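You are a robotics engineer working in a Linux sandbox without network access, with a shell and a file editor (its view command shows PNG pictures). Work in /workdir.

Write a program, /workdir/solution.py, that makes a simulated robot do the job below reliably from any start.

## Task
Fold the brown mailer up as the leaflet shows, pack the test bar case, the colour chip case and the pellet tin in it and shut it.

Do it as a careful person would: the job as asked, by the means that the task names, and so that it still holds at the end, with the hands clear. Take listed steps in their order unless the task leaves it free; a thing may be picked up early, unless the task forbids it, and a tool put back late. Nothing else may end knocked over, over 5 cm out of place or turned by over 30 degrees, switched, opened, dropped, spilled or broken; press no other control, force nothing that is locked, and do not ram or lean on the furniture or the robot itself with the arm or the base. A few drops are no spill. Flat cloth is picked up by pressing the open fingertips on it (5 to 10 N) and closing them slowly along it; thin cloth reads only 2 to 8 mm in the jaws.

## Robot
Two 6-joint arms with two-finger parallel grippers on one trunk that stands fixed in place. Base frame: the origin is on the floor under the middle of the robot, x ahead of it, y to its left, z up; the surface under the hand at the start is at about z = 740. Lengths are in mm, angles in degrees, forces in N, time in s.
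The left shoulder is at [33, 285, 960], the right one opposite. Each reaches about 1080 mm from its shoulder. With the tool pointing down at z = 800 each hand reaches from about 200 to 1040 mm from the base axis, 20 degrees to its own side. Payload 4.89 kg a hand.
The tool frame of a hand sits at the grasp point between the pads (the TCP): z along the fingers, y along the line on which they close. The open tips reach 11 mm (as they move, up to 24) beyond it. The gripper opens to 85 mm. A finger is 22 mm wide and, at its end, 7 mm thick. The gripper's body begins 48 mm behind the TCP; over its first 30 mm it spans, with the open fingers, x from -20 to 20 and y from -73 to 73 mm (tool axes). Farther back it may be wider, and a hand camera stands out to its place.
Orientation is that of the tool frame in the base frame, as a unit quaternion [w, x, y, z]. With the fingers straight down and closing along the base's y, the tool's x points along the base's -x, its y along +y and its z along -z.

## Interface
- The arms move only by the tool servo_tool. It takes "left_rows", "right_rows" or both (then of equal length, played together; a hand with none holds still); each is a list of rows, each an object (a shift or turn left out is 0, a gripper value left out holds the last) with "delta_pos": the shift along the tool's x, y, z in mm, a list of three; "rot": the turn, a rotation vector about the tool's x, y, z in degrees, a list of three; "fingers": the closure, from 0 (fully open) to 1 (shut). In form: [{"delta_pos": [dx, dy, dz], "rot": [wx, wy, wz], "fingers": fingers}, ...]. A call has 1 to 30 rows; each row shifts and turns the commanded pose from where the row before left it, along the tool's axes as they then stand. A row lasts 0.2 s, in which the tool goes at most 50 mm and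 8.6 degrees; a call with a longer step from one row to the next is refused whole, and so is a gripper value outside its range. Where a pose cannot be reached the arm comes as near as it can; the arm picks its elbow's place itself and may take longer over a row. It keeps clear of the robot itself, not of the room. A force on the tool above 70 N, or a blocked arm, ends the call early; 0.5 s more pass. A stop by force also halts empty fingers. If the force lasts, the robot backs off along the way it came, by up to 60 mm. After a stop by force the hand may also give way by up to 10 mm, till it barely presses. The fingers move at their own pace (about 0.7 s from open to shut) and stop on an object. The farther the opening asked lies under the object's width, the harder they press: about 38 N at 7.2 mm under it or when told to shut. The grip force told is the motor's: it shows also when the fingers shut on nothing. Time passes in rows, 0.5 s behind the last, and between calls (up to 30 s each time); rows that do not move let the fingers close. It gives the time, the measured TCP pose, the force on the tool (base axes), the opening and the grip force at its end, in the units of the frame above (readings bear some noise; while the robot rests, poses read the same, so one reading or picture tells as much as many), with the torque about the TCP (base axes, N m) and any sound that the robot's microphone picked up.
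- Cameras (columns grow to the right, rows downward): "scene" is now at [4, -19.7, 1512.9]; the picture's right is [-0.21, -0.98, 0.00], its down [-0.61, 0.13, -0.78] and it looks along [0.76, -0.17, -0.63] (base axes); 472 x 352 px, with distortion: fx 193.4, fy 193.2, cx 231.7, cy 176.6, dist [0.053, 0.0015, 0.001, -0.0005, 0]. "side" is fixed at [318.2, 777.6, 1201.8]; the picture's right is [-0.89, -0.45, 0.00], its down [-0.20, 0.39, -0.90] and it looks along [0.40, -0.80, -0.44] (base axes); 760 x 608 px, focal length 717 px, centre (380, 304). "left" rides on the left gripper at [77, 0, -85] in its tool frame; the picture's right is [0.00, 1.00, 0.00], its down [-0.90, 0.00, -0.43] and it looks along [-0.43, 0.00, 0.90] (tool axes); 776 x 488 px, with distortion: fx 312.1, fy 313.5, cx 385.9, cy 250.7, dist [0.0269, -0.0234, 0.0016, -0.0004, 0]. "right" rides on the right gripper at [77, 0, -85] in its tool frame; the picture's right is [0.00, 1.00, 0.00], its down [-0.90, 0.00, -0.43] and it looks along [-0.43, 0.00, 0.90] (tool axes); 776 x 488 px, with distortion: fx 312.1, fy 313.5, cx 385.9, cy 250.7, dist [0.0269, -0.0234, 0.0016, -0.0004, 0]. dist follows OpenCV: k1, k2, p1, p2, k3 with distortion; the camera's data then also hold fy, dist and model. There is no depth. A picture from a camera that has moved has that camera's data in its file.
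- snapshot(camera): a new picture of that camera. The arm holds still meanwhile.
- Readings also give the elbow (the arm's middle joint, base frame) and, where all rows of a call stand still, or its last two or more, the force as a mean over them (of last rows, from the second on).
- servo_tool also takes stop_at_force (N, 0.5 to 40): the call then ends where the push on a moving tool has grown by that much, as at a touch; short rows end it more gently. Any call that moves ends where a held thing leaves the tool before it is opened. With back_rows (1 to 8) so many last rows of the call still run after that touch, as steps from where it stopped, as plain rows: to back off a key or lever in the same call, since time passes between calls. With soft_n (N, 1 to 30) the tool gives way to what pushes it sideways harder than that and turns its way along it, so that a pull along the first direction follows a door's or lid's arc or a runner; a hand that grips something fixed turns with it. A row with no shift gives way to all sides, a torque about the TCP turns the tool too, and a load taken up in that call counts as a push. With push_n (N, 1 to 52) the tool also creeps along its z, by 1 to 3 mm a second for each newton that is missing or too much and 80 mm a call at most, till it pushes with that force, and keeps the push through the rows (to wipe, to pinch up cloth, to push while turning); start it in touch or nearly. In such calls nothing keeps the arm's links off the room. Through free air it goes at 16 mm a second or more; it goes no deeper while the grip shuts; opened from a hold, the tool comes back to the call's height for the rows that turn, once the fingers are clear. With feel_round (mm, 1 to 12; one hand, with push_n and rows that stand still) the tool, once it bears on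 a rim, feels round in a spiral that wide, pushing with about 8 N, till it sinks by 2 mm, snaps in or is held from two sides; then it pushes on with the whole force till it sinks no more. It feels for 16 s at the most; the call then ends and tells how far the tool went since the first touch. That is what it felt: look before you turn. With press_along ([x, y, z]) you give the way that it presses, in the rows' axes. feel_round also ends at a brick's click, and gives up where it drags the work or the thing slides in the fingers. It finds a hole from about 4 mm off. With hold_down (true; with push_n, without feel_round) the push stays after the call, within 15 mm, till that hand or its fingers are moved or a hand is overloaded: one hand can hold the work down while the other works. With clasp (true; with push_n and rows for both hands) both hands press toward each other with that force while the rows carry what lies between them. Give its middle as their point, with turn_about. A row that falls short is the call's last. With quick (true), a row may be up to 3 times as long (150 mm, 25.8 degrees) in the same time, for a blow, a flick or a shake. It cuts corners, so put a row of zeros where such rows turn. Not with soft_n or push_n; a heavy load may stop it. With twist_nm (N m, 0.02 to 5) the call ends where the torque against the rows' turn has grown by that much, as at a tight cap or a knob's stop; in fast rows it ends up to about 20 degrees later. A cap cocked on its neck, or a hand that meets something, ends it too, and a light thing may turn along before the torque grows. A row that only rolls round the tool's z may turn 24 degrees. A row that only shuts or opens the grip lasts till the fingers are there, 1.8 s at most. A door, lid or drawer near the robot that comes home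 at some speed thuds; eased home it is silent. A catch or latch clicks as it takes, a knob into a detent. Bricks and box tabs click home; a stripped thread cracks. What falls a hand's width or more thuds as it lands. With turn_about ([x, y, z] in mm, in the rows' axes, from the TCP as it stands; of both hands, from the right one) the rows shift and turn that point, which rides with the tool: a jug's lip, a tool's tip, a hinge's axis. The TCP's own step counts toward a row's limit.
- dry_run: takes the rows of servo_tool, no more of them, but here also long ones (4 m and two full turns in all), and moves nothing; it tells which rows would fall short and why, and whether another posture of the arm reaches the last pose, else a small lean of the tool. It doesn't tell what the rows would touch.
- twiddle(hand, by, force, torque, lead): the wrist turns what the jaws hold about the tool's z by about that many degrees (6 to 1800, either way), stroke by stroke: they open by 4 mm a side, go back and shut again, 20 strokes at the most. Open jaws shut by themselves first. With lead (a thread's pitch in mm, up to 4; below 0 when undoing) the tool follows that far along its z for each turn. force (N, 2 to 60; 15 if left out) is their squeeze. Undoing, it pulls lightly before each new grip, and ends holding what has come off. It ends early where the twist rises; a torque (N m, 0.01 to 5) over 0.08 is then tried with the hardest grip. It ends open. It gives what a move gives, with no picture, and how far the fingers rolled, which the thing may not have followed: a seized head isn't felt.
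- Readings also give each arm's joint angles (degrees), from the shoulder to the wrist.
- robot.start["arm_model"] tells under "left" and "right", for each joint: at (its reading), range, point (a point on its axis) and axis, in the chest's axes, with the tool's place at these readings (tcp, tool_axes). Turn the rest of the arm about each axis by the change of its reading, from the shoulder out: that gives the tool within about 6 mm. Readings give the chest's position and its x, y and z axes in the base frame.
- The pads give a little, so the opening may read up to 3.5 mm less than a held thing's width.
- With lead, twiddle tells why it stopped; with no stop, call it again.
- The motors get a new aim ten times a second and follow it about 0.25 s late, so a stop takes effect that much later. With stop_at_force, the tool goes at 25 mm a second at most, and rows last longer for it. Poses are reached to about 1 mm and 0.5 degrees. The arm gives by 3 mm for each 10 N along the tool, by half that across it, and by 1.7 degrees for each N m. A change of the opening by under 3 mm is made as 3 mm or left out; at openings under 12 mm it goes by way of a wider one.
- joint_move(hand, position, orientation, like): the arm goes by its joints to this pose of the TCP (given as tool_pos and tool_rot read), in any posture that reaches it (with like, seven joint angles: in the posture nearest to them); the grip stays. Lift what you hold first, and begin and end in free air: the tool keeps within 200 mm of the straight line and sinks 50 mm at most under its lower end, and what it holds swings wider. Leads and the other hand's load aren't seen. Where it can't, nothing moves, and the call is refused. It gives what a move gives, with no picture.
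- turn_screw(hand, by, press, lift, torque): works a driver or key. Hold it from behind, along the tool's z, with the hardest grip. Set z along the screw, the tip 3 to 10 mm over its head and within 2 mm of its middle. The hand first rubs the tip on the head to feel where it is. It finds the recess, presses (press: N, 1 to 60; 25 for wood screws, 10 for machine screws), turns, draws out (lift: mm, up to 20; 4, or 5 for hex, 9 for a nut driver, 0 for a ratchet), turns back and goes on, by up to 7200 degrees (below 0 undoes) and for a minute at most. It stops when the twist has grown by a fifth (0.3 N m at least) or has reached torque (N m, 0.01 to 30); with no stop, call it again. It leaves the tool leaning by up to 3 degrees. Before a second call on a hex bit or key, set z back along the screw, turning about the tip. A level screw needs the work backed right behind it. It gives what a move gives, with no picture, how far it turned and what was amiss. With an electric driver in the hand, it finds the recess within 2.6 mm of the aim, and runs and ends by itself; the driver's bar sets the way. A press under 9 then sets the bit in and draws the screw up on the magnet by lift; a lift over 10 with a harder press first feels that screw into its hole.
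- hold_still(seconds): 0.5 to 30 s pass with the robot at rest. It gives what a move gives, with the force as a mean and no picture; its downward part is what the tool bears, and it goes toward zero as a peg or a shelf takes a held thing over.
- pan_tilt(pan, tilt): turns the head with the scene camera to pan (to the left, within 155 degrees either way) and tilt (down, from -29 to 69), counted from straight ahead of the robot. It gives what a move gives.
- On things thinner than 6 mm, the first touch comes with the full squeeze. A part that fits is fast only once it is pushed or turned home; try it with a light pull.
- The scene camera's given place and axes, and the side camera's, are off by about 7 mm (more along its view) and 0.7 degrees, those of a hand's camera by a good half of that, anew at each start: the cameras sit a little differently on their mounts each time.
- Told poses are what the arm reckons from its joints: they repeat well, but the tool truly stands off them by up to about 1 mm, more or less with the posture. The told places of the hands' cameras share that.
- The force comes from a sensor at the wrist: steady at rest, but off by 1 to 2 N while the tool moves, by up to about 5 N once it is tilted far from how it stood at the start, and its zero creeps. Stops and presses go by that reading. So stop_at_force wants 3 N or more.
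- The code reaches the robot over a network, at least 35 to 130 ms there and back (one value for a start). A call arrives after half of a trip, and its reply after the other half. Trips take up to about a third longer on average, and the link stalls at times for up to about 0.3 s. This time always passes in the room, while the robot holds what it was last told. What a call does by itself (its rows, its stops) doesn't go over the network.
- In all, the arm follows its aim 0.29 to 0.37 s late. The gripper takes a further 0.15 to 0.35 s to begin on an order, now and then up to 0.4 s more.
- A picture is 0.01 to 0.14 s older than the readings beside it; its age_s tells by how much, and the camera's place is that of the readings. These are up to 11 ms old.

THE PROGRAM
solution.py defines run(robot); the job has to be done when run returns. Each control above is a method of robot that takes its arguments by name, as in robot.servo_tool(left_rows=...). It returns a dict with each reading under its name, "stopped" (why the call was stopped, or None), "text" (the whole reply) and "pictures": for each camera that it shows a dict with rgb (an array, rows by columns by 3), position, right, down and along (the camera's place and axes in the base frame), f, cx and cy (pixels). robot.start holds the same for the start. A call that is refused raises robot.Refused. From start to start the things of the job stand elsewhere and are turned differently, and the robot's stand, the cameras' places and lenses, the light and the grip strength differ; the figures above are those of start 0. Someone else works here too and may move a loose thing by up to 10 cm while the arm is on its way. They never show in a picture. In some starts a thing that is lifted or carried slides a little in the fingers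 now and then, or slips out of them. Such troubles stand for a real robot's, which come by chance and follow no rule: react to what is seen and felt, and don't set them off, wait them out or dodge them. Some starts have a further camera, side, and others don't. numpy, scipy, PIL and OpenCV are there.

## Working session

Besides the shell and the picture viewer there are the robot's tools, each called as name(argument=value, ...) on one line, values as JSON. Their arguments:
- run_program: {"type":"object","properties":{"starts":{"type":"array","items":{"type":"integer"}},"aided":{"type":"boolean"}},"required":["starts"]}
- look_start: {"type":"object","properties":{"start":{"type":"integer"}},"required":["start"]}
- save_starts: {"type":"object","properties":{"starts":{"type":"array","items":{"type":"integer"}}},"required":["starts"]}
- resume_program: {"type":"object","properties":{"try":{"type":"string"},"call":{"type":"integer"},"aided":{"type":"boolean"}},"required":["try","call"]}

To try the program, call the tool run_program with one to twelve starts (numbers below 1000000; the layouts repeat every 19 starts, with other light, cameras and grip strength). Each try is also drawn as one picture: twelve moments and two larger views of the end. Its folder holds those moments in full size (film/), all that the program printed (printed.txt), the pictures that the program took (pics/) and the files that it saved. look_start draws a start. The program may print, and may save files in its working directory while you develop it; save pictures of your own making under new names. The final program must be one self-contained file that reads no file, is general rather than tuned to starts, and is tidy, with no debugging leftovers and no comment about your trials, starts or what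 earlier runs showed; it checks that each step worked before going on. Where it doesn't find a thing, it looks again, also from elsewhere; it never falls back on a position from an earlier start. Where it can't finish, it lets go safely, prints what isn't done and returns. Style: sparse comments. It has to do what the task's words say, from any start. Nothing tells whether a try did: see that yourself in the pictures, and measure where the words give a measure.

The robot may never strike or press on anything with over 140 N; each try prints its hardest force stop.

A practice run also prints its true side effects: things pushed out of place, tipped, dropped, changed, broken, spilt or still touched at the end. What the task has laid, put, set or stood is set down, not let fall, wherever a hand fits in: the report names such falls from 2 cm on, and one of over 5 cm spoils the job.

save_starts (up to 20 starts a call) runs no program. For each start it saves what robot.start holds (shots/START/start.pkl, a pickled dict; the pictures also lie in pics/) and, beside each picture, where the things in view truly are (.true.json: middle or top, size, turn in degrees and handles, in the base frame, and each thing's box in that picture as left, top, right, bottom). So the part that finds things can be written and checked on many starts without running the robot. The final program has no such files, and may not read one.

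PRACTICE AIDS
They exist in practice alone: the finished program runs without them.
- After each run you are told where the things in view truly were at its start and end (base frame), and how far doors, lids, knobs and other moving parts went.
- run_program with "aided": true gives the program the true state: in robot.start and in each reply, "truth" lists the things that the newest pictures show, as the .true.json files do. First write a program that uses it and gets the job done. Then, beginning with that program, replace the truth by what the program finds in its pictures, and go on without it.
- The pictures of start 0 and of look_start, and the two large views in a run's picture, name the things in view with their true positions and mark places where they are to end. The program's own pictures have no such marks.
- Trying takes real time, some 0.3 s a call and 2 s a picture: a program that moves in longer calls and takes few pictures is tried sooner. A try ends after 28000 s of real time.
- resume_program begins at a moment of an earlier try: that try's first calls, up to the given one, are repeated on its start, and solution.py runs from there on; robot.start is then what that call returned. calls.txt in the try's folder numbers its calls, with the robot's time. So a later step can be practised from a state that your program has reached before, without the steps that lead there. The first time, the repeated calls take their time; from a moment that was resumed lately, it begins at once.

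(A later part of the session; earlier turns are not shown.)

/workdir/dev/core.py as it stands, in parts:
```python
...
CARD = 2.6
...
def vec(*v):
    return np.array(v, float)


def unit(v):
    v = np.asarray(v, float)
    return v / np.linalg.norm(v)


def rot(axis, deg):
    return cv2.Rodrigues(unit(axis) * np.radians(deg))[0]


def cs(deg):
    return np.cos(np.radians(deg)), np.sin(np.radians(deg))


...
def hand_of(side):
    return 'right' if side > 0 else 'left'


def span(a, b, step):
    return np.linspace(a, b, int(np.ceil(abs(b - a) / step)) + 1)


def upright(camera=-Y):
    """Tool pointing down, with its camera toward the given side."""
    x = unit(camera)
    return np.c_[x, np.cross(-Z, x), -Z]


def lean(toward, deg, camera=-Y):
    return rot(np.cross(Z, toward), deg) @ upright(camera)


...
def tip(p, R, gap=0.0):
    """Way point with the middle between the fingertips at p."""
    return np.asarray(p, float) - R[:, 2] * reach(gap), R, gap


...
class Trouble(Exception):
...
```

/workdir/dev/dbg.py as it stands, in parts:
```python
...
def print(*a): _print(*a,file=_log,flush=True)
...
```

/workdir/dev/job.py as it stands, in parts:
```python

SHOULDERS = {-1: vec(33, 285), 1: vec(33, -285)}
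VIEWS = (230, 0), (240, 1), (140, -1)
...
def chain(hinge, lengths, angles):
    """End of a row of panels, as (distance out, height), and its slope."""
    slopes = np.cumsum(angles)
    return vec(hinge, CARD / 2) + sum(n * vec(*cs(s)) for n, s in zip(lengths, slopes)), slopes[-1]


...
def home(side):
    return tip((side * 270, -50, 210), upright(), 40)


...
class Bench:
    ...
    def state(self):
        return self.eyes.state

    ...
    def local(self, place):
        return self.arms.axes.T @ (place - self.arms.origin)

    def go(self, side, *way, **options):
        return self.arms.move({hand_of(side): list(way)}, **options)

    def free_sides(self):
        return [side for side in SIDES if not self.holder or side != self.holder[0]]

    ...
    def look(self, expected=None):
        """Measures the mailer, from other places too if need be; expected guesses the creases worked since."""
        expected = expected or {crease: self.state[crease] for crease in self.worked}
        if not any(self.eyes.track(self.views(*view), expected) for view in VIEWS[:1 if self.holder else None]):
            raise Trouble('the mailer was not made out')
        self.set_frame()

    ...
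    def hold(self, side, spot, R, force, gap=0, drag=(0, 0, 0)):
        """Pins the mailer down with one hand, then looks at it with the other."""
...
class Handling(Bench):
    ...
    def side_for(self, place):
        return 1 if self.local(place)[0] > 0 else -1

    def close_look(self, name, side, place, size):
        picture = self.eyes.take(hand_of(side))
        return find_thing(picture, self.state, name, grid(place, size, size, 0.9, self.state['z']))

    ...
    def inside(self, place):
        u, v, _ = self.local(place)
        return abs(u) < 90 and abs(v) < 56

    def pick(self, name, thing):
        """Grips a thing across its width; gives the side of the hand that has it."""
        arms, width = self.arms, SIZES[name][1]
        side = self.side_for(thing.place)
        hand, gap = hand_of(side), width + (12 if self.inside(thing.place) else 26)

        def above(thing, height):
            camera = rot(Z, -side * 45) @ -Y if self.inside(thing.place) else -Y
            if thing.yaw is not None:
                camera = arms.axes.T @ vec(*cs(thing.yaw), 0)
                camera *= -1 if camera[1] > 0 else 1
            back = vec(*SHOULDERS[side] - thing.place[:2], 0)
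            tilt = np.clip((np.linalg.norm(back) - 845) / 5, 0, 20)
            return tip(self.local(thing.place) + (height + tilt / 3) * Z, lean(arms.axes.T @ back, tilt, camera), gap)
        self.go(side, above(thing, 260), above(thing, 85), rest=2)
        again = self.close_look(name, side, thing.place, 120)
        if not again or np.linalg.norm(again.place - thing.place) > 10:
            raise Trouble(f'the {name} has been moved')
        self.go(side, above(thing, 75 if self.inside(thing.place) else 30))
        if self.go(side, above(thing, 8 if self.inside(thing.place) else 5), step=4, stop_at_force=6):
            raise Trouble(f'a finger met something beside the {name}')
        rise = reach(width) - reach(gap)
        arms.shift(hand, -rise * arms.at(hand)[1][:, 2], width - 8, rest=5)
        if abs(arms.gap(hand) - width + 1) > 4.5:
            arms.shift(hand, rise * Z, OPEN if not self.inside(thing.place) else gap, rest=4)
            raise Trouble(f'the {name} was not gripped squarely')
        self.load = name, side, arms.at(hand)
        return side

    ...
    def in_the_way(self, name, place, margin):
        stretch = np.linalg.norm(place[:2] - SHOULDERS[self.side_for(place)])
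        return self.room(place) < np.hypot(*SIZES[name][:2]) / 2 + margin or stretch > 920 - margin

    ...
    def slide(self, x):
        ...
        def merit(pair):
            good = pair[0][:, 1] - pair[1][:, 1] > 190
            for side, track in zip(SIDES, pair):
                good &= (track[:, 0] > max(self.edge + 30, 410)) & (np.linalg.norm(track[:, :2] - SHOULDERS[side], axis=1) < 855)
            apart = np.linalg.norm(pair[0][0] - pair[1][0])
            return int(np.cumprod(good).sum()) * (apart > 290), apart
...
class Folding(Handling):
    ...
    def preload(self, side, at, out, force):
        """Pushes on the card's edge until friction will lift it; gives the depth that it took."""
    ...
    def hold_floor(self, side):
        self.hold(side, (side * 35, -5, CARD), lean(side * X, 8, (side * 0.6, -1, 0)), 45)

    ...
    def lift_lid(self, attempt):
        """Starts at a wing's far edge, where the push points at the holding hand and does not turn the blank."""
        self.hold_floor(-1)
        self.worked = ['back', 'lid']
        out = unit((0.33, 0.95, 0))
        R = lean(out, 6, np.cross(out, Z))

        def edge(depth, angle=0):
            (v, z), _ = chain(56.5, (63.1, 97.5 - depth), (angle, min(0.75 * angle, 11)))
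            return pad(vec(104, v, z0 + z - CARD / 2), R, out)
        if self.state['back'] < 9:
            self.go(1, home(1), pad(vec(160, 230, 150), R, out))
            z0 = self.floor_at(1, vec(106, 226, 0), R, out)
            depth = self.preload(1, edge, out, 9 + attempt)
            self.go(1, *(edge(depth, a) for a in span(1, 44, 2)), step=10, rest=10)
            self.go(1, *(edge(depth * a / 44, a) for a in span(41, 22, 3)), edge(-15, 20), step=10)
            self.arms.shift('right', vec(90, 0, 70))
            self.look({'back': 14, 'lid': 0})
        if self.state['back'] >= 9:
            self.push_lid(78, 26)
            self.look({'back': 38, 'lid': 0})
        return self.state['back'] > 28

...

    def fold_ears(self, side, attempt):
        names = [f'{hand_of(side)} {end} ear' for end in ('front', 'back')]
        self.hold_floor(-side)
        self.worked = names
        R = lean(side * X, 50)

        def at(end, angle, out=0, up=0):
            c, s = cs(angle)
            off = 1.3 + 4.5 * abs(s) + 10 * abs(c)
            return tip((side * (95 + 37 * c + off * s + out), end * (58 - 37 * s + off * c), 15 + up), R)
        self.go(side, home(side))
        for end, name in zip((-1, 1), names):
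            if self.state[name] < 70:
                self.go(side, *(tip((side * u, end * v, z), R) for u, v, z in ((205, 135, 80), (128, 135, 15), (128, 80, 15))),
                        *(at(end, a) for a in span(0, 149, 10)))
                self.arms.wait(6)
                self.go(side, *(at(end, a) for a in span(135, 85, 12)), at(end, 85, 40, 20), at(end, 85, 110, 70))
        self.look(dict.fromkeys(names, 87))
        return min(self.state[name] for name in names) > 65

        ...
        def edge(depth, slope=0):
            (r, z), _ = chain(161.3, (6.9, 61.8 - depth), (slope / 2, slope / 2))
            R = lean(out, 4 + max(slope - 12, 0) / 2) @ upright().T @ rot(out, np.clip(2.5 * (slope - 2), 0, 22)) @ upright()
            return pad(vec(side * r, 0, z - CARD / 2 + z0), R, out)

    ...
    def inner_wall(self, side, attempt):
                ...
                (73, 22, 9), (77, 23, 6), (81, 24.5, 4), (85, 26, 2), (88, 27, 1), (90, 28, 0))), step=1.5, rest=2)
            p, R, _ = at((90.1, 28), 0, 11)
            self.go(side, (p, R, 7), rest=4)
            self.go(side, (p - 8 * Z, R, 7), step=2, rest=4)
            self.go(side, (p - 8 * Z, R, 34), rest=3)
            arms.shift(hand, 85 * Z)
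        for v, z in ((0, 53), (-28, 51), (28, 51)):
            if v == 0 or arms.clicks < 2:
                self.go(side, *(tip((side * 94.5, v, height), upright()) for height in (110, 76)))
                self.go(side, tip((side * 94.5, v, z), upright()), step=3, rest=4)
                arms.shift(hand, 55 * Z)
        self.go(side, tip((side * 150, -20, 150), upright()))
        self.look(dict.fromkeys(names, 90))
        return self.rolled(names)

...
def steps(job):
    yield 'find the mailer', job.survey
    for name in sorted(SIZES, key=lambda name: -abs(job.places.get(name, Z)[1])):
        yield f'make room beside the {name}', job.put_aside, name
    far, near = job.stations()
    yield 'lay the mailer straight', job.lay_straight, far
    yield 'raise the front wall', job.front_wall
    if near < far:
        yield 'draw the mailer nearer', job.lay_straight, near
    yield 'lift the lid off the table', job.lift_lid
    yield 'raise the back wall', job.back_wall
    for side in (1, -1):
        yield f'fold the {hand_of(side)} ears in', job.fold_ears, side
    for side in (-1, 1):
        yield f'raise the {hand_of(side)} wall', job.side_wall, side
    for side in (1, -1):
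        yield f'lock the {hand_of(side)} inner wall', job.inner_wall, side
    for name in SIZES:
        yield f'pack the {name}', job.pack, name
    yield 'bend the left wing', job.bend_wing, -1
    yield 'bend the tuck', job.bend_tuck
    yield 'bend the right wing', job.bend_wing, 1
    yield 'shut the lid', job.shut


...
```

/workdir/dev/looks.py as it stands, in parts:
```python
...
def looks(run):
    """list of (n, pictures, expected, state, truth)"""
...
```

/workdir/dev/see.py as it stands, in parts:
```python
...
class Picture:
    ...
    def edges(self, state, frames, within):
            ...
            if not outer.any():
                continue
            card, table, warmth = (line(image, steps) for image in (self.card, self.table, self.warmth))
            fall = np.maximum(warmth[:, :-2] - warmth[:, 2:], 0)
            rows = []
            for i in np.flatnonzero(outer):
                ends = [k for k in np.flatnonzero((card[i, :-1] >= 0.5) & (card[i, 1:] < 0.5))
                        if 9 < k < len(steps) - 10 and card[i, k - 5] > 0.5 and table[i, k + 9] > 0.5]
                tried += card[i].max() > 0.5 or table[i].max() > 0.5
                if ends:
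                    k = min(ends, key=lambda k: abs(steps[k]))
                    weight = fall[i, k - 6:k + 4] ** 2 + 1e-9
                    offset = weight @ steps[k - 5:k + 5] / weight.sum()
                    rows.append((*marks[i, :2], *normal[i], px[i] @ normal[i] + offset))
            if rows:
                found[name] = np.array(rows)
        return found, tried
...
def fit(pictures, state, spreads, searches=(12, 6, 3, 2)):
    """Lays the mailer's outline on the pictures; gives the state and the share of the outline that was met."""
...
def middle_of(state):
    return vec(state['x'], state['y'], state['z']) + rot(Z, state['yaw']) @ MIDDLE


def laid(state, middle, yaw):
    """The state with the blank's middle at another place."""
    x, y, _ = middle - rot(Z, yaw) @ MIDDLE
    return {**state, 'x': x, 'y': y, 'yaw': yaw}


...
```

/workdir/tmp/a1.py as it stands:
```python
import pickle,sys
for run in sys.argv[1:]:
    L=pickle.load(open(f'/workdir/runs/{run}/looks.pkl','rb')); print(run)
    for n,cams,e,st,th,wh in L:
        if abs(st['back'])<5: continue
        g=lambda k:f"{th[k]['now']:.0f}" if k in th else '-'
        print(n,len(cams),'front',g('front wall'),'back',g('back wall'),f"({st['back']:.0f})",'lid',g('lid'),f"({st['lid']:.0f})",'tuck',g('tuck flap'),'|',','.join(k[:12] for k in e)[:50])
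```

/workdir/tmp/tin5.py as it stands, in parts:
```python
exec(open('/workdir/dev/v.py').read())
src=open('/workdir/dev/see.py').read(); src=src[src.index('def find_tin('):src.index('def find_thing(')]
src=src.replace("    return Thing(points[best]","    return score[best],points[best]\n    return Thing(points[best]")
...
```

```bash
cd /workdir && python3 - <<'EOF'
s=open('dev/job.py').read()
def rep(a,b,n=1):
    global s
    assert s.count(a)==n,(a,s.count(a))
    s=s.replace(a,b)
rep("SHOULDERS = {-1: vec(33, 285), 1: vec(33, -285)}","ARM_BASES = {-1: vec(60, 420), 1: vec(60, -420)}")
a=s.index("        def above(thing, height):"); b=s.index("        self.load = name, side, arms.at(hand)")
s=s[:a].rstrip('\n')+'''
        camera = rot(Z, -side * 45) @ -Y if boxed else -Y
        if thing.yaw is not None:
            camera = arms.axes.T @ vec(*cs(thing.yaw), 0)
            camera *= -1 if camera[1] > 0 else 1
        back = arms.axes.T @ vec(*ARM_BASES[side] - thing.place[:2], 0)
        stretch = np.linalg.norm(back)
        R = lean(back, np.clip((stretch - 885) / 4, 0, 20), camera)

        def above(height, gap=gap, nearer=0):
            dip = max(abs(R[2]) @ (11, gap / 2, 0) - 3, 0)
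            return tip(self.local(thing.place) + (height + dip) * Z + nearer * unit(back), R, gap)
        self.go(side, above(260, gap, max(stretch - 830, 0)), above(85), rest=2)
        again = self.close_look(name, side, thing.place, 120)
        if not again or np.linalg.norm(again.place - thing.place) > 10:
            raise Trouble(f'the {name} has been moved')
        low = 8 if boxed else 5
        self.go(side, above(75 if boxed else 30))
        if self.go(side, above(low), step=4, stop_at_force=6):
            raise Trouble(f'a finger met something beside the {name}')
        self.go(side, (above(low, width)[0], R, width - 8), rest=5)
        if abs(arms.gap(hand) - width + 1) > 4.5:
            self.go(side, above(low + 4), rest=4)
            raise Trouble(f'the {name} was not gripped squarely')
'''+s[b:]
rep("""        side = self.side_for(thing.place)
        hand, gap = hand_of(side), width + (12 if self.inside(thing.place) else 26)
""","""        side, boxed = self.side_for(thing.place), self.inside(thing.place)
        hand, gap = hand_of(side), width + (12 if boxed else 26)
""")
rep("SHOULDERS[self.side_for(place)]","ARM_BASES[self.side_for(place)]")
rep("stretch > 920 - margin","stretch > 930 - margin")
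rep("track[:, :2] - SHOULDERS[side], axis=1) < 855","track[:, :2] - ARM_BASES[side], axis=1) < 875")
rep("self.hold(side, (side * 35, -5, CARD), lean(side * X, 8, (side * 0.6, -1, 0)), 45)","self.hold(side, (side * 31, 0, CARD), lean((side * 0.6, -0.8, 0), 13, (side * 0.5, -1, 0)), 45)")
rep("""            depth = self.preload(1, edge, out, 9 + attempt)
            self.go(1, *(edge(depth, a) for a in span(1, 44, 2)), step=10, rest=10)
            self.go(1, *(edge(depth * a / 44, a) for a in span(41, 22, 3)), edge(-15, 20), step=10)
""","""            depth = self.preload(1, edge, out, 8 + attempt / 2)
            self.go(1, *(edge(depth - min(a / 20, 1), a) for a in span(1, 48, 3.5)), step=12, rest=10)
            self.go(1, *(edge((depth - 1) * a / 48, a) for a in span(44, 22, 4)), edge(-15, 20), step=12)
""")
rep("""    def fold_ears(""","""    def lean_back(self, limit, attempt):
        \"\"\"Pushes the lid back if it leans over the box, into the way of the hands and the side walls.\"\"\"
        slope = lambda: self.state['back'] + self.state['lid']
        if slope() > limit and not self.holder:
            self.hold_floor(-1)
        self.worked = ['back', 'lid']
        side = self.free_sides()[-1]

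        def at(angle, u=60):
            (v, z), _ = chain(56.5, (63.1, 150), (self.state['back'], angle - self.state['back']))
            return tip(vec(side * u, v, z) + 12 * vec(0, *cs(angle + 90)), lean(side * X, 60))
        for beyond in (12, 18, 24, 30):
            if slope() > limit:
                way = [at(slope() + 10, 180), *(at(a) for a in span(slope() + 10, limit - beyond, 4))]
                self.go(side, home(side), *way, rest=10)
                self.go(side, *reversed(way))
                self.look()
        return slope() <= limit

    def fold_ears(""")
rep("""                self.go(side, *(tip((side * 94.5, v, height), upright()) for height in (110, 76)))
                self.go(side, tip((side * 94.5, v, z), upright()), step=3, rest=4)
""","""                R = lean(-Y, 0.4 * max(v, 0))
                self.go(side, *(tip((side * 94.5, v, height), R) for height in (110, 76)))
                self.go(side, tip((side * 94.5, v, z), R), step=3, rest=4)
""")
rep("""    yield 'raise the back wall', job.back_wall
""","""    yield 'raise the back wall', job.back_wall
    yield 'lean the lid back from the floor', job.lean_back, 93
""")
rep("""    for side in (-1, 1):
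        yield f'raise the {hand_of(side)} wall', job.side_wall, side
    for side in (1, -1):
        yield f'lock the {hand_of(side)} inner wall', job.inner_wall, side
""","""    yield 'lean the lid back from the side walls', job.lean_back, 88
    for side in (-1, 1):
        yield f'raise the {hand_of(side)} wall', job.side_wall, side
    for side in (1, -1):
        yield f'lock the {hand_of(side)} inner wall', job.inner_wall, side
        yield f'lean the lid back from the {hand_of(side)} wall', job.lean_back, 91
""")
open('dev/job.py','w').write(s)
s=open('dev/see.py').read()
rep("tried += card[i].max() > 0.5 or table[i].max() > 0.5","tried += card[i].mean() > 0.9 or table[i].max() > 0.5")
open('dev/see.py','w').write(s)
EOF
cat > tmp/h2.py <<'EOF'
exec(open('/workdir/dev/looks.py').read())
cv2.setNumThreads(1)
for run in sys.argv[1:]:
    o=[]
    for l in looks(run):
        st,q=fit(l['P'],l['st'],{'x':5,'y':5,'yaw':3}); tr=l['tr']
        bad=any(abs(tr[k]-l['st'][k])>20 for k in ('lid','back') if k in tr) or abs(tr.get('x',st['x'])-st['x'])>5
        rng=np.random.default_rng(1); w=fit(l['P'],laid(l['st'],middle_of(l['st'])+25*vec(*cs(rng.uniform(0,360)),0),l['st']['yaw']+10),{'x':5,'y':5,'yaw':3})[1]
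        o.append(f"{q:.2f}{'!' if bad else ''}({w:.1f})")
    print(run,' '.join(o))
EOF
OMP_NUM_THREADS=1 python3 tmp/h2.py 039_start12 039_start16 039_start8 039_start11
```

```text
039_start12 0.99(0.1) 0.99(0.1) 0.98(0.2) 1.00(0.1) 1.00(0.1) 0.93(0.1) 0.88(0.1) 0.94(0.1) 0.95(0.1) 0.97(0.1) 0.97(0.1) 0.89(0.1) 0.85(0.1) 0.86(0.1) 0.79(0.0) 0.64(0.6) 0.16!(0.0) 0.12!(0.0) 0.12!(0.0) 0.15!(0.0) 0.13!(0.0) 0.13!(0.0) 0.16!(0.0) 0.12!(0.0) 0.13!(0.0) 0.16!(0.0) 0.13!(0.0) 0.14!(0.0)
039_start16 0.95(0.1) 0.95(0.1) 0.95(0.1) 0.91(0.1) 0.88(0.1) 0.86(0.1) 0.90(0.1) 0.89(0.2) 0.92(0.1) 0.94(0.1) 0.91(0.1) 0.92(0.1) 0.85(0.0) 0.66(0.7) 0.06!(0.0) 0.12!(0.0) 0.14!(0.0) 0.06!(0.0) 0.10!(0.0) 0.12!(0.0) 0.06!(0.0) 0.12!(0.0) 0.13!(0.0) 0.05!(0.0) 0.12!(0.0) 0.13!(0.0)
039_start8 0.99(0.1) 0.98(0.1) 1.00(0.1) 1.00(0.1) 0.95(0.1) 0.91(0.1) 0.93(0.1) 0.92(0.1) 0.90(0.1) 0.94(0.1) 0.91(0.1) 0.90(0.1) 0.89(0.1) 0.85(0.8) 0.58!(0.1) 0.00!(0.0) 0.53!(0.1) 0.00!(0.0) 0.46!(0.0) 0.00!(0.0) 0.47!(0.0) 0.30!(0.0)
039_start11 0.98(0.2) 0.98(0.1) 0.94(0.1) 0.92(0.1) 0.97(0.1) 0.94(0.1) 0.90(0.1) 0.92(0.1) 0.91(0.1) 0.74(0.1) 0.90(0.1) 0.91(0.1) 0.89(0.1) 0.86(0.1) 0.81(0.1) 0.85(0.1) 0.80(0.8) 0.92(0.1) 0.83(0.0) 0.81(0.1) 0.78(0.8) 0.71(0.7) 0.67(0.7) 0.87(0.1) 0.84(0.1) 0.60(0.6) 0.61(0.6) 0.64(0.6) 0.83(0.2) 0.81(0.1) 0.71(0.7) 0.72(0.7) 0.83(0.8) 0.74(0.5)
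```

```bash
cd /workdir && ./B from='039_start12:lift the lid'
```

```text
lift the lid off the table call 159
```

resume_program(try="039_start12", call=159, aided=true)

```text
start 12: the program ran to its end; ended at 1015 s after 271 calls; force stops 0; side effects: none; picture: runs/040_start12/film.png
truly, at the start (base frame, mm): brown mailer middle [705.0, -36.0, 741.0], turned -104.0 degrees; test bar case middle [814.0, 381.0, 749.0], turned 67.0 degrees; brown mailer inside top [709.0, -37.0, 743.0], turned -104.0 degrees; colour chip case middle [954.0, 141.0, 748.0], turned -139.0 degrees; pellet tin middle [790.0, -315.0, 749.0], turned 8.0 degrees; brown mailer left inner wall middle [752.0, 157.0, 741.0], turned to 0.0 degrees (shut 90.0, open 0.0); brown mailer left wall top middle [744.0, 124.0, 741.0], turned to 0.0 degrees (shut 90.0, open 0.0); brown mailer left front ear middle [649.0, 101.0, 741.0], turned to -0.0 degrees (shut 90.0, open 0.0); brown mailer left outer wall middle [736.0, 90.0, 741.0], turned to -0.0 degrees (shut 90.0, open 0.0); brown mailer right inner wall middle [658.0, -230.0, 741.0], turned to 0.0 degrees (shut 90.0, open 0.0); brown mailer right wall top middle [666.0, -196.0, 741.0], turned to 0.0 degrees (shut 90.0, open 0.0); brown mailer left back ear middle [817.0, 60.0, 741.0], turned to 0.0 degrees (shut 90.0, open 0.0); brown mailer right back ear middle [761.0, -173.0, 741.0], turned to 0.0 degrees (shut 90.0, open 0.0); brown mailer right outer wall middle [674.0, -163.0, 741.0], turned to -0.0 degrees (shut 90.0, open 0.0); brown mailer right lid wing middle [849.0, -185.0, 741.0], turned to 0.0 degrees (shut 90.0, open 0.0); brown mailer front wall middle [620.0, -16.0, 741.0], turned to 0.0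 degrees (shut 90.0, open 0.0)
truly, at the end (base frame, mm): brown mailer middle [644.0, -1.0, 741.0], turned -91.0 degrees; test bar case middle [645.0, 61.0, 752.0], turned 0.0 degrees; brown mailer inside top [648.0, -1.0, 743.0], turned -91.0 degrees; colour chip case middle [644.0, -57.0, 751.0], turned -179.0 degrees; pellet tin middle [643.0, 3.0, 752.0], turned -35.0 degrees; brown mailer right wall top middle [643.0, -96.0, 804.0], turned to 93.0 degrees (shut 90.0, open 0.0); brown mailer left wall top middle [645.0, 94.0, 805.0], turned to 90.0 degrees (shut 90.0, open 0.0); brown mailer right lid wing middle [644.0, -88.0, 779.0], turned to 89.0 degrees (shut 90.0, open 0.0); brown mailer left lid wing middle [646.0, 86.0, 779.0], turned to 89.0 degrees (shut 90.0, open 0.0); brown mailer right back ear middle [674.0, -96.0, 771.0], turned to 89.5 degrees (shut 90.0, open 0.0); brown mailer left back ear middle [676.0, 94.0, 771.0], turned to 89.5 degrees (shut 90.0, open 0.0); brown mailer right outer wall middle [643.0, -100.0, 773.0], turned to 89.6 degrees (shut 90.0, open 0.0); brown mailer left outer wall middle [645.0, 98.0, 773.0], turned to 89.6 degrees (shut 90.0, open 0.0); brown mailer right inner wall middle [643.0, -92.0, 773.0], turned to 86.3 degrees (shut 90.0, open 0.0); brown mailer left inner wall middle [645.0, 90.0, 774.0], turned to 89.4 degrees (shut 90.0, open 0.0); brown mailer right front ear middle [611.0, -96.0, 772.0], turned to 89.5 degrees (shut 90.0, open 0.0)
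truly, parts that move: brown mailer left inner wall turns from 90 (shut) to 0 (open) degrees: 0 at the start, 0 to 109.6 on the way, 89.4 at the end; brown mailer left wall top turns from 90 (shut) to 0 (open) degrees: 0 at the start, -1.5 to 98.1 on the way, 90 at the end; brown mailer left front ear turns from 90 (shut) to 0 (open) degrees: -0 at the start, -59.1 to 148.8 on the way, 89.5 at the end; brown mailer left outer wall turns from 90 (shut) to 0 (open) degrees: -0 at the start, -0 to 90.4 on the way, 89.6 at the end; brown mailer right inner wall turns from 90 (shut) to 0 (open) degrees: 0 at the start, 0 to 101.9 on the way, 86.3 at the end; brown mailer right wall top turns from 90 (shut) to 0 (open) degrees: 0 at the start, -0.2 to 97.1 on the way, 93 at the end; brown mailer left back ear turns from 90 (shut) to 0 (open) degrees: 0 at the start, -47.7 to 145.9 on the way, 89.5 at the end; brown mailer right back ear turns from 90 (shut) to 0 (open) degrees: 0 at the start, -47.7 to 148.1 on the way, 89.5 at the end
```

```bash
cd /workdir && ./LS 040 | cut -c1-170; python3 tmp/a1.py 040_start12; grep -n "STEP lean\|STEP lock\|SOUND" runs/040_start12/log.txt
```

```text
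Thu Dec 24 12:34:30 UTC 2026
== 040_start12
STEP lock the right inner wall call 275 t=632
  !! STOP 280 stopped in row 12 (right hand): the held thing left the tool; the commanded pose is now the measured one
STEP shut the lid call 416 t=968
The mailer is folded, packed and shut.
END t=1015 real=859
040_start12
177 1 front 91 back 16 (16) lid -0 (0) tuck - | back,lid
184 1 front 91 back 37 (36) lid 1 (3) tuck - | back,lid
192 1 front 91 back 36 (35) lid 1 (3) tuck - | 
203 1 front 85 back 91 (89) lid -0 (2) tuck 1 | back,lid,left back ea,right back e
211 1 front 85 back 91 (89) lid -0 (2) tuck - | 
220 1 front 86 back 85 (83) lid -0 (2) tuck - | right front ,right back e
228 1 front 86 back 85 (83) lid -0 (2) tuck - | 
237 1 front 86 back 85 (83) lid -0 (2) tuck - | left front e,left back ea
252 1 front 86 back 85 (83) lid -0 (2) tuck - | left wall,left top,left inner
260 1 front 86 back 85 (83) lid -0 (2) tuck - | 
275 1 front 86 back 85 (83) lid -0 (2) tuck - | right wall,right top,right inner
291 1 front 88 back 88 (86) lid -0 (2) tuck - | right wall,right top,right inner
299 1 front 88 back 88 (86) lid -0 (2) tuck - | 
314 1 front 89 back 89 (88) lid -0 (2) tuck - | left wall,left top,left inner
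319 2 front - back - (88) lid -0 (2) tuck 0 | 
342 2 front - back - (88) lid -0 (2) tuck 0 | 
366 2 front - back - (88) lid -0 (2) tuck 0 | 
389 1 front 89 back 89 (88) lid -0 (2) tuck 0 | 
395 1 front 90 back 89 (87) lid -2 (2) tuck 0 | left wing
402 1 front 90 back 89 (86) lid -1 (2) tuck 0 | 
410 1 front 90 back 89 (88) lid -0 (1) tuck 48 | tuck,lid
416 1 front 90 back 89 (88) lid -1 (1) tuck 48 | right wing
430 2 front - back - (90) lid - (93) tuck - | lid,tuck
47:STEP lean the lid back from the floor call 203 t=421
84:STEP lean the lid back from the side walls call 237 t=538
125:STEP lock the right inner wall call 275 t=632
133:  SOUND 282 click, click
144:STEP lean the lid back from the right wall call 291 t=669
145:STEP lock the left inner wall call 291 t=669
164:  SOUND 310 click, click
170:STEP lean the lid back from the left wall call 314 t=726
```

View /workdir/runs/040_start12/film.png

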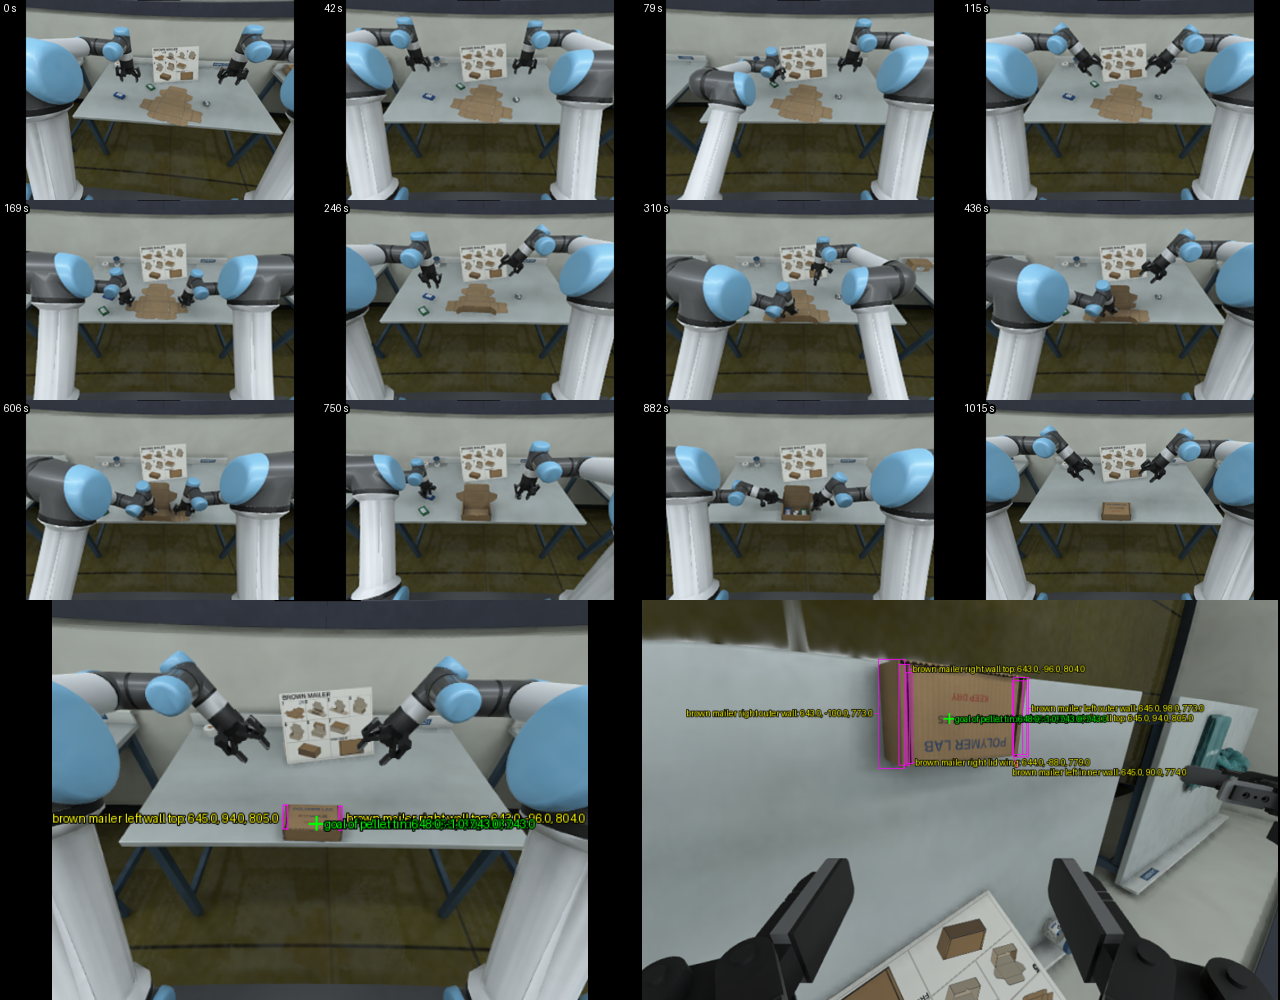

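```bash
cd /workdir && ./B from='039_start12:raise the back wall'
```

```text
raise the back wall call 185
```

resume_program(try="039_start12", call=185, aided=true)

```text
start 12: the program ran to its end; ended at 1067 s after 260 calls; force stops 2, the hardest at 76 N; side effects: none; picture: runs/041_start12/film.png
truly, at the start (base frame, mm): brown mailer middle [705.0, -36.0, 741.0], turned -104.0 degrees; test bar case middle [814.0, 381.0, 749.0], turned 67.0 degrees; brown mailer inside top [709.0, -37.0, 743.0], turned -104.0 degrees; colour chip case middle [954.0, 141.0, 748.0], turned -139.0 degrees; pellet tin middle [790.0, -315.0, 749.0], turned 8.0 degrees; brown mailer left inner wall middle [752.0, 157.0, 741.0], turned to 0.0 degrees (shut 90.0, open 0.0); brown mailer left wall top middle [744.0, 124.0, 741.0], turned to 0.0 degrees (shut 90.0, open 0.0); brown mailer left front ear middle [649.0, 101.0, 741.0], turned to -0.0 degrees (shut 90.0, open 0.0); brown mailer left outer wall middle [736.0, 90.0, 741.0], turned to -0.0 degrees (shut 90.0, open 0.0); brown mailer right inner wall middle [658.0, -230.0, 741.0], turned to 0.0 degrees (shut 90.0, open 0.0); brown mailer right wall top middle [666.0, -196.0, 741.0], turned to 0.0 degrees (shut 90.0, open 0.0); brown mailer left back ear middle [817.0, 60.0, 741.0], turned to 0.0 degrees (shut 90.0, open 0.0); brown mailer right back ear middle [761.0, -173.0, 741.0], turned to 0.0 degrees (shut 90.0, open 0.0); brown mailer right outer wall middle [674.0, -163.0, 741.0], turned to -0.0 degrees (shut 90.0, open 0.0); brown mailer right lid wing middle [849.0, -185.0, 741.0], turned to 0.0 degrees (shut 90.0, open 0.0); brown mailer front wall middle [620.0, -16.0, 741.0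], turned to 0.0 degrees (shut 90.0, open 0.0)
truly, at the end (base frame, mm): brown mailer middle [642.0, -14.0, 741.0], turned -95.0 degrees; test bar case middle [814.0, 381.0, 749.0], turned 67.0 degrees; brown mailer inside top [646.0, -15.0, 743.0], turned -95.0 degrees; colour chip case middle [664.0, 379.0, 748.0], turned -138.0 degrees; pellet tin middle [826.0, -341.0, 749.0], turned 9.0 degrees; brown mailer left inner wall middle [655.0, 149.0, 816.0], turned to 18.4 degrees (shut 90.0, open 0.0); brown mailer right lid wing middle [695.0, -129.0, 859.0], turned to -1.1 degrees (shut 90.0, open 0.0); brown mailer left lid wing middle [712.0, 91.0, 859.0], turned to 0.0 degrees (shut 90.0, open 0.0); brown mailer right wall top middle [631.0, -154.0, 792.0], turned to 32.3 degrees (shut 90.0, open 0.0); brown mailer left wall top middle [654.0, 133.0, 787.0], turned to 0.9 degrees (shut 90.0, open 0.0); brown mailer right inner wall middle [633.0, -128.0, 810.0], turned to 70.3 degrees (shut 90.0, open 0.0); brown mailer right outer wall middle [633.0, -133.0, 765.0], turned to 48.5 degrees (shut 90.0, open 0.0); brown mailer left outer wall middle [652.0, 107.0, 763.0], turned to 42.6 degrees (shut 90.0, open 0.0); brown mailer right front ear middle [602.0, -107.0, 773.0], turned to 88.6 degrees (shut 90.0, open 0.0); brown mailer left front ear middle [618.0, 84.0, 773.0], turned to 86.6 degrees (shut 90.0, open 0.0); brown mailer right back ear middle [670.0, -114.0, 774.0], turned to 85.6 degrees (shut 90.0, open 0.0)
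truly, parts that move: brown mailer left inner wall turns from 90 (shut) to 0 (open) degrees: 0 at the start, 0 to 34.6 on the way, 18.4 at the end; brown mailer left wall top turns from 90 (shut) to 0 (open) degrees: 0 at the start, -1.5 to 8.8 on the way, 0.9 at the end; brown mailer left front ear turns from 90 (shut) to 0 (open) degrees: -0 at the start, -31.6 to 147.7 on the way, 86.6 at the end; brown mailer left outer wall turns from 90 (shut) to 0 (open) degrees: -0 at the start, -0 to 87.9 on the way, 42.6 at the end; brown mailer right inner wall turns from 90 (shut) to 0 (open) degrees: 0 at the start, -2.9 to 121.8 on the way, 70.3 at the end; brown mailer right wall top turns from 90 (shut) to 0 (open) degrees: 0 at the start, -0.1 to 60.6 on the way, 32.3 at the end; brown mailer left back ear turns from 90 (shut) to 0 (open) degrees: 0 at the start, -45.1 to 145.8 on the way, 85.6 at the end; brown mailer right back ear turns from 90 (shut) to 0 (open) degrees: 0 at the start, -45.1 to 145.7 on the way, 85.6 at the end
```

```bash
cd /workdir && ./LS 041 | cut -c1-170; python3 tmp/a1.py 041_start12; grep -n "STEP lean\|STEP lock\|SOUND" runs/041_start12/log.txt
```

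```text
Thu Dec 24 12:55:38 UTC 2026
== 041_start12
STEP lock the right inner wall call 286 t=670
  !! STOP 293 stopped in row 6 (right hand): the held thing left the tool; the commanded pose is now the measured one
  !! STOP 294 stopped in row 5 (right hand): the held thing left the tool; the commanded pose is now the measured one
  !! STOP 295 stopped in row 6 (right hand): the held thing left the tool; the commanded pose is now the measured one
  !! STOP 298 stopped in row 3 (right hand): the held thing left the tool; the commanded pose is now the measured one
  !! STOP 301 stopped in row 6 (right hand): the held thing left the tool; the commanded pose is now the measured one
  look #312 q=0.52 at=[639.5  -1.7 -91. ] err=[-0.5  0.3 -0. ] LI=23/19 RBE=82/78 RW=38 RT=90 RI=90
lock the right inner wall: not yet done
  look #318 q=0.63 at=[639.3  -0.9 -91.2] err=[ 0.3  1.1 -0.2] RW=44/40 RT=-19/29 RI=85/43
  !! STOP 333 stopped in row 3 (right hand): the held thing left the tool; the commanded pose is now the measured one
  !! STOP 338 stopped in row 2 (left hand): the force on the tool passed its limit at 70 N (the readings are from after the
lock the right inner wall: stopped in row 2 (left hand): the force on the tool passed its limit at 70 N (the readings are from after the stop); the co
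  !! STOP 340 stopped in row 4 (left hand): the force on the tool passed its limit at 76 N (the readings are from after the
  look #346 q=0.72 at=[635.  -12.3 -95.9] err=[-0.   0.7  0.1] RW=48/45 RT=-48/18 RI=79/18
  !! STOP 357 stopped in row 12 (right hand): the held thing left the tool; the commanded pose is now the measured one
lock the right inner wall: not yet done
  look #380 q=0.69 at=[637.3 -13.2 -95.9] err=[0.3 0.8 0.1] RW=51/50 RT=56/32 RI=89/70
  !! STOP 395 stopped in row 3 (right hand): the held thing left the tool; the commanded pose is now the measured one
lock the right inner wall: not yet done
  look #414 q=0.72 at=[638.9 -14.  -96.1] err=[-0.1  1.  -0.1] RW=50/50 RT=45/32 RI=89/70
  !! STOP 429 stopped in row 3 (right hand): the held thing left the tool; the commanded pose is now the measured one
  look #442 q=0.59 at=[643.4 -13.8 -94.5] err=[0.4 0.2 0.5] RW=48 RT=90 RI=90
lock the right inner wall: not yet done
Not done: could not lock the right inner wall; the steps after it are left undone too.
END t=1067 real=1078
041_start12
193 1 front 91 back 32 (32) lid 9 (10) tuck - | 
204 1 front 82 back 92 (90) lid 6 (7) tuck 0 | back,lid,left back ea,right back e
209 1 front 82 back 79 (79) lid 6 (6) tuck 0 | back,lid
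217 1 front 82 back 79 (78) lid 6 (7) tuck - | 
226 1 front 85 back 85 (84) lid 6 (7) tuck - | right front ,right back e
234 1 front 85 back 85 (84) lid 6 (7) tuck - | 
243 1 front 86 back 85 (84) lid 6 (6) tuck - | left front e,left back ea
248 1 front 86 back 74 (74) lid 6 (6) tuck - | back,lid
263 1 front 86 back 74 (74) lid 6 (6) tuck - | left wall,left top,left inner
271 1 front 86 back 74 (74) lid 6 (6) tuck - | 
286 1 front 86 back 74 (73) lid 6 (6) tuck - | right wall,right top,right inner
312 1 front 82 back 77 (76) lid 6 (7) tuck - | right wall,right top,right inner
318 2 front - back - (77) lid 6 (6) tuck 0 | right wall,right top,right inner
324 1 front 82 back 77 (77) lid 6 (6) tuck - | right wall,right top,right inner
346 2 front - back - (81) lid 6 (6) tuck 0 | right wall,right top,right inner
352 1 front 82 back 81 (80) lid 6 (7) tuck - | right wall,right top,right inner
374 1 front 84 back 84 (82) lid 6 (8) tuck - | right wall,right top,right inner
380 2 front - back - (84) lid 6 (5) tuck 0 | right wall,right top,right inner
386 1 front 84 back 84 (83) lid 6 (7) tuck - | right wall,right top,right inner
408 1 front 88 back 85 (84) lid 5 (6) tuck - | right wall,right top,right inner
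414 2 front - back - (85) lid 5 (5) tuck 0 | right wall,right top,right inner
420 1 front 88 back 85 (84) lid 5 (6) tuck - | right wall,right top,right inner
442 1 front 88 back 83 (83) lid 10 (10) tuck - | right wall,right top,right inner
21:STEP lean the lid back from the floor call 204 t=429
63:STEP lean the lid back from the side walls call 243 t=561
109:STEP lock the right inner wall call 286 t=670
```

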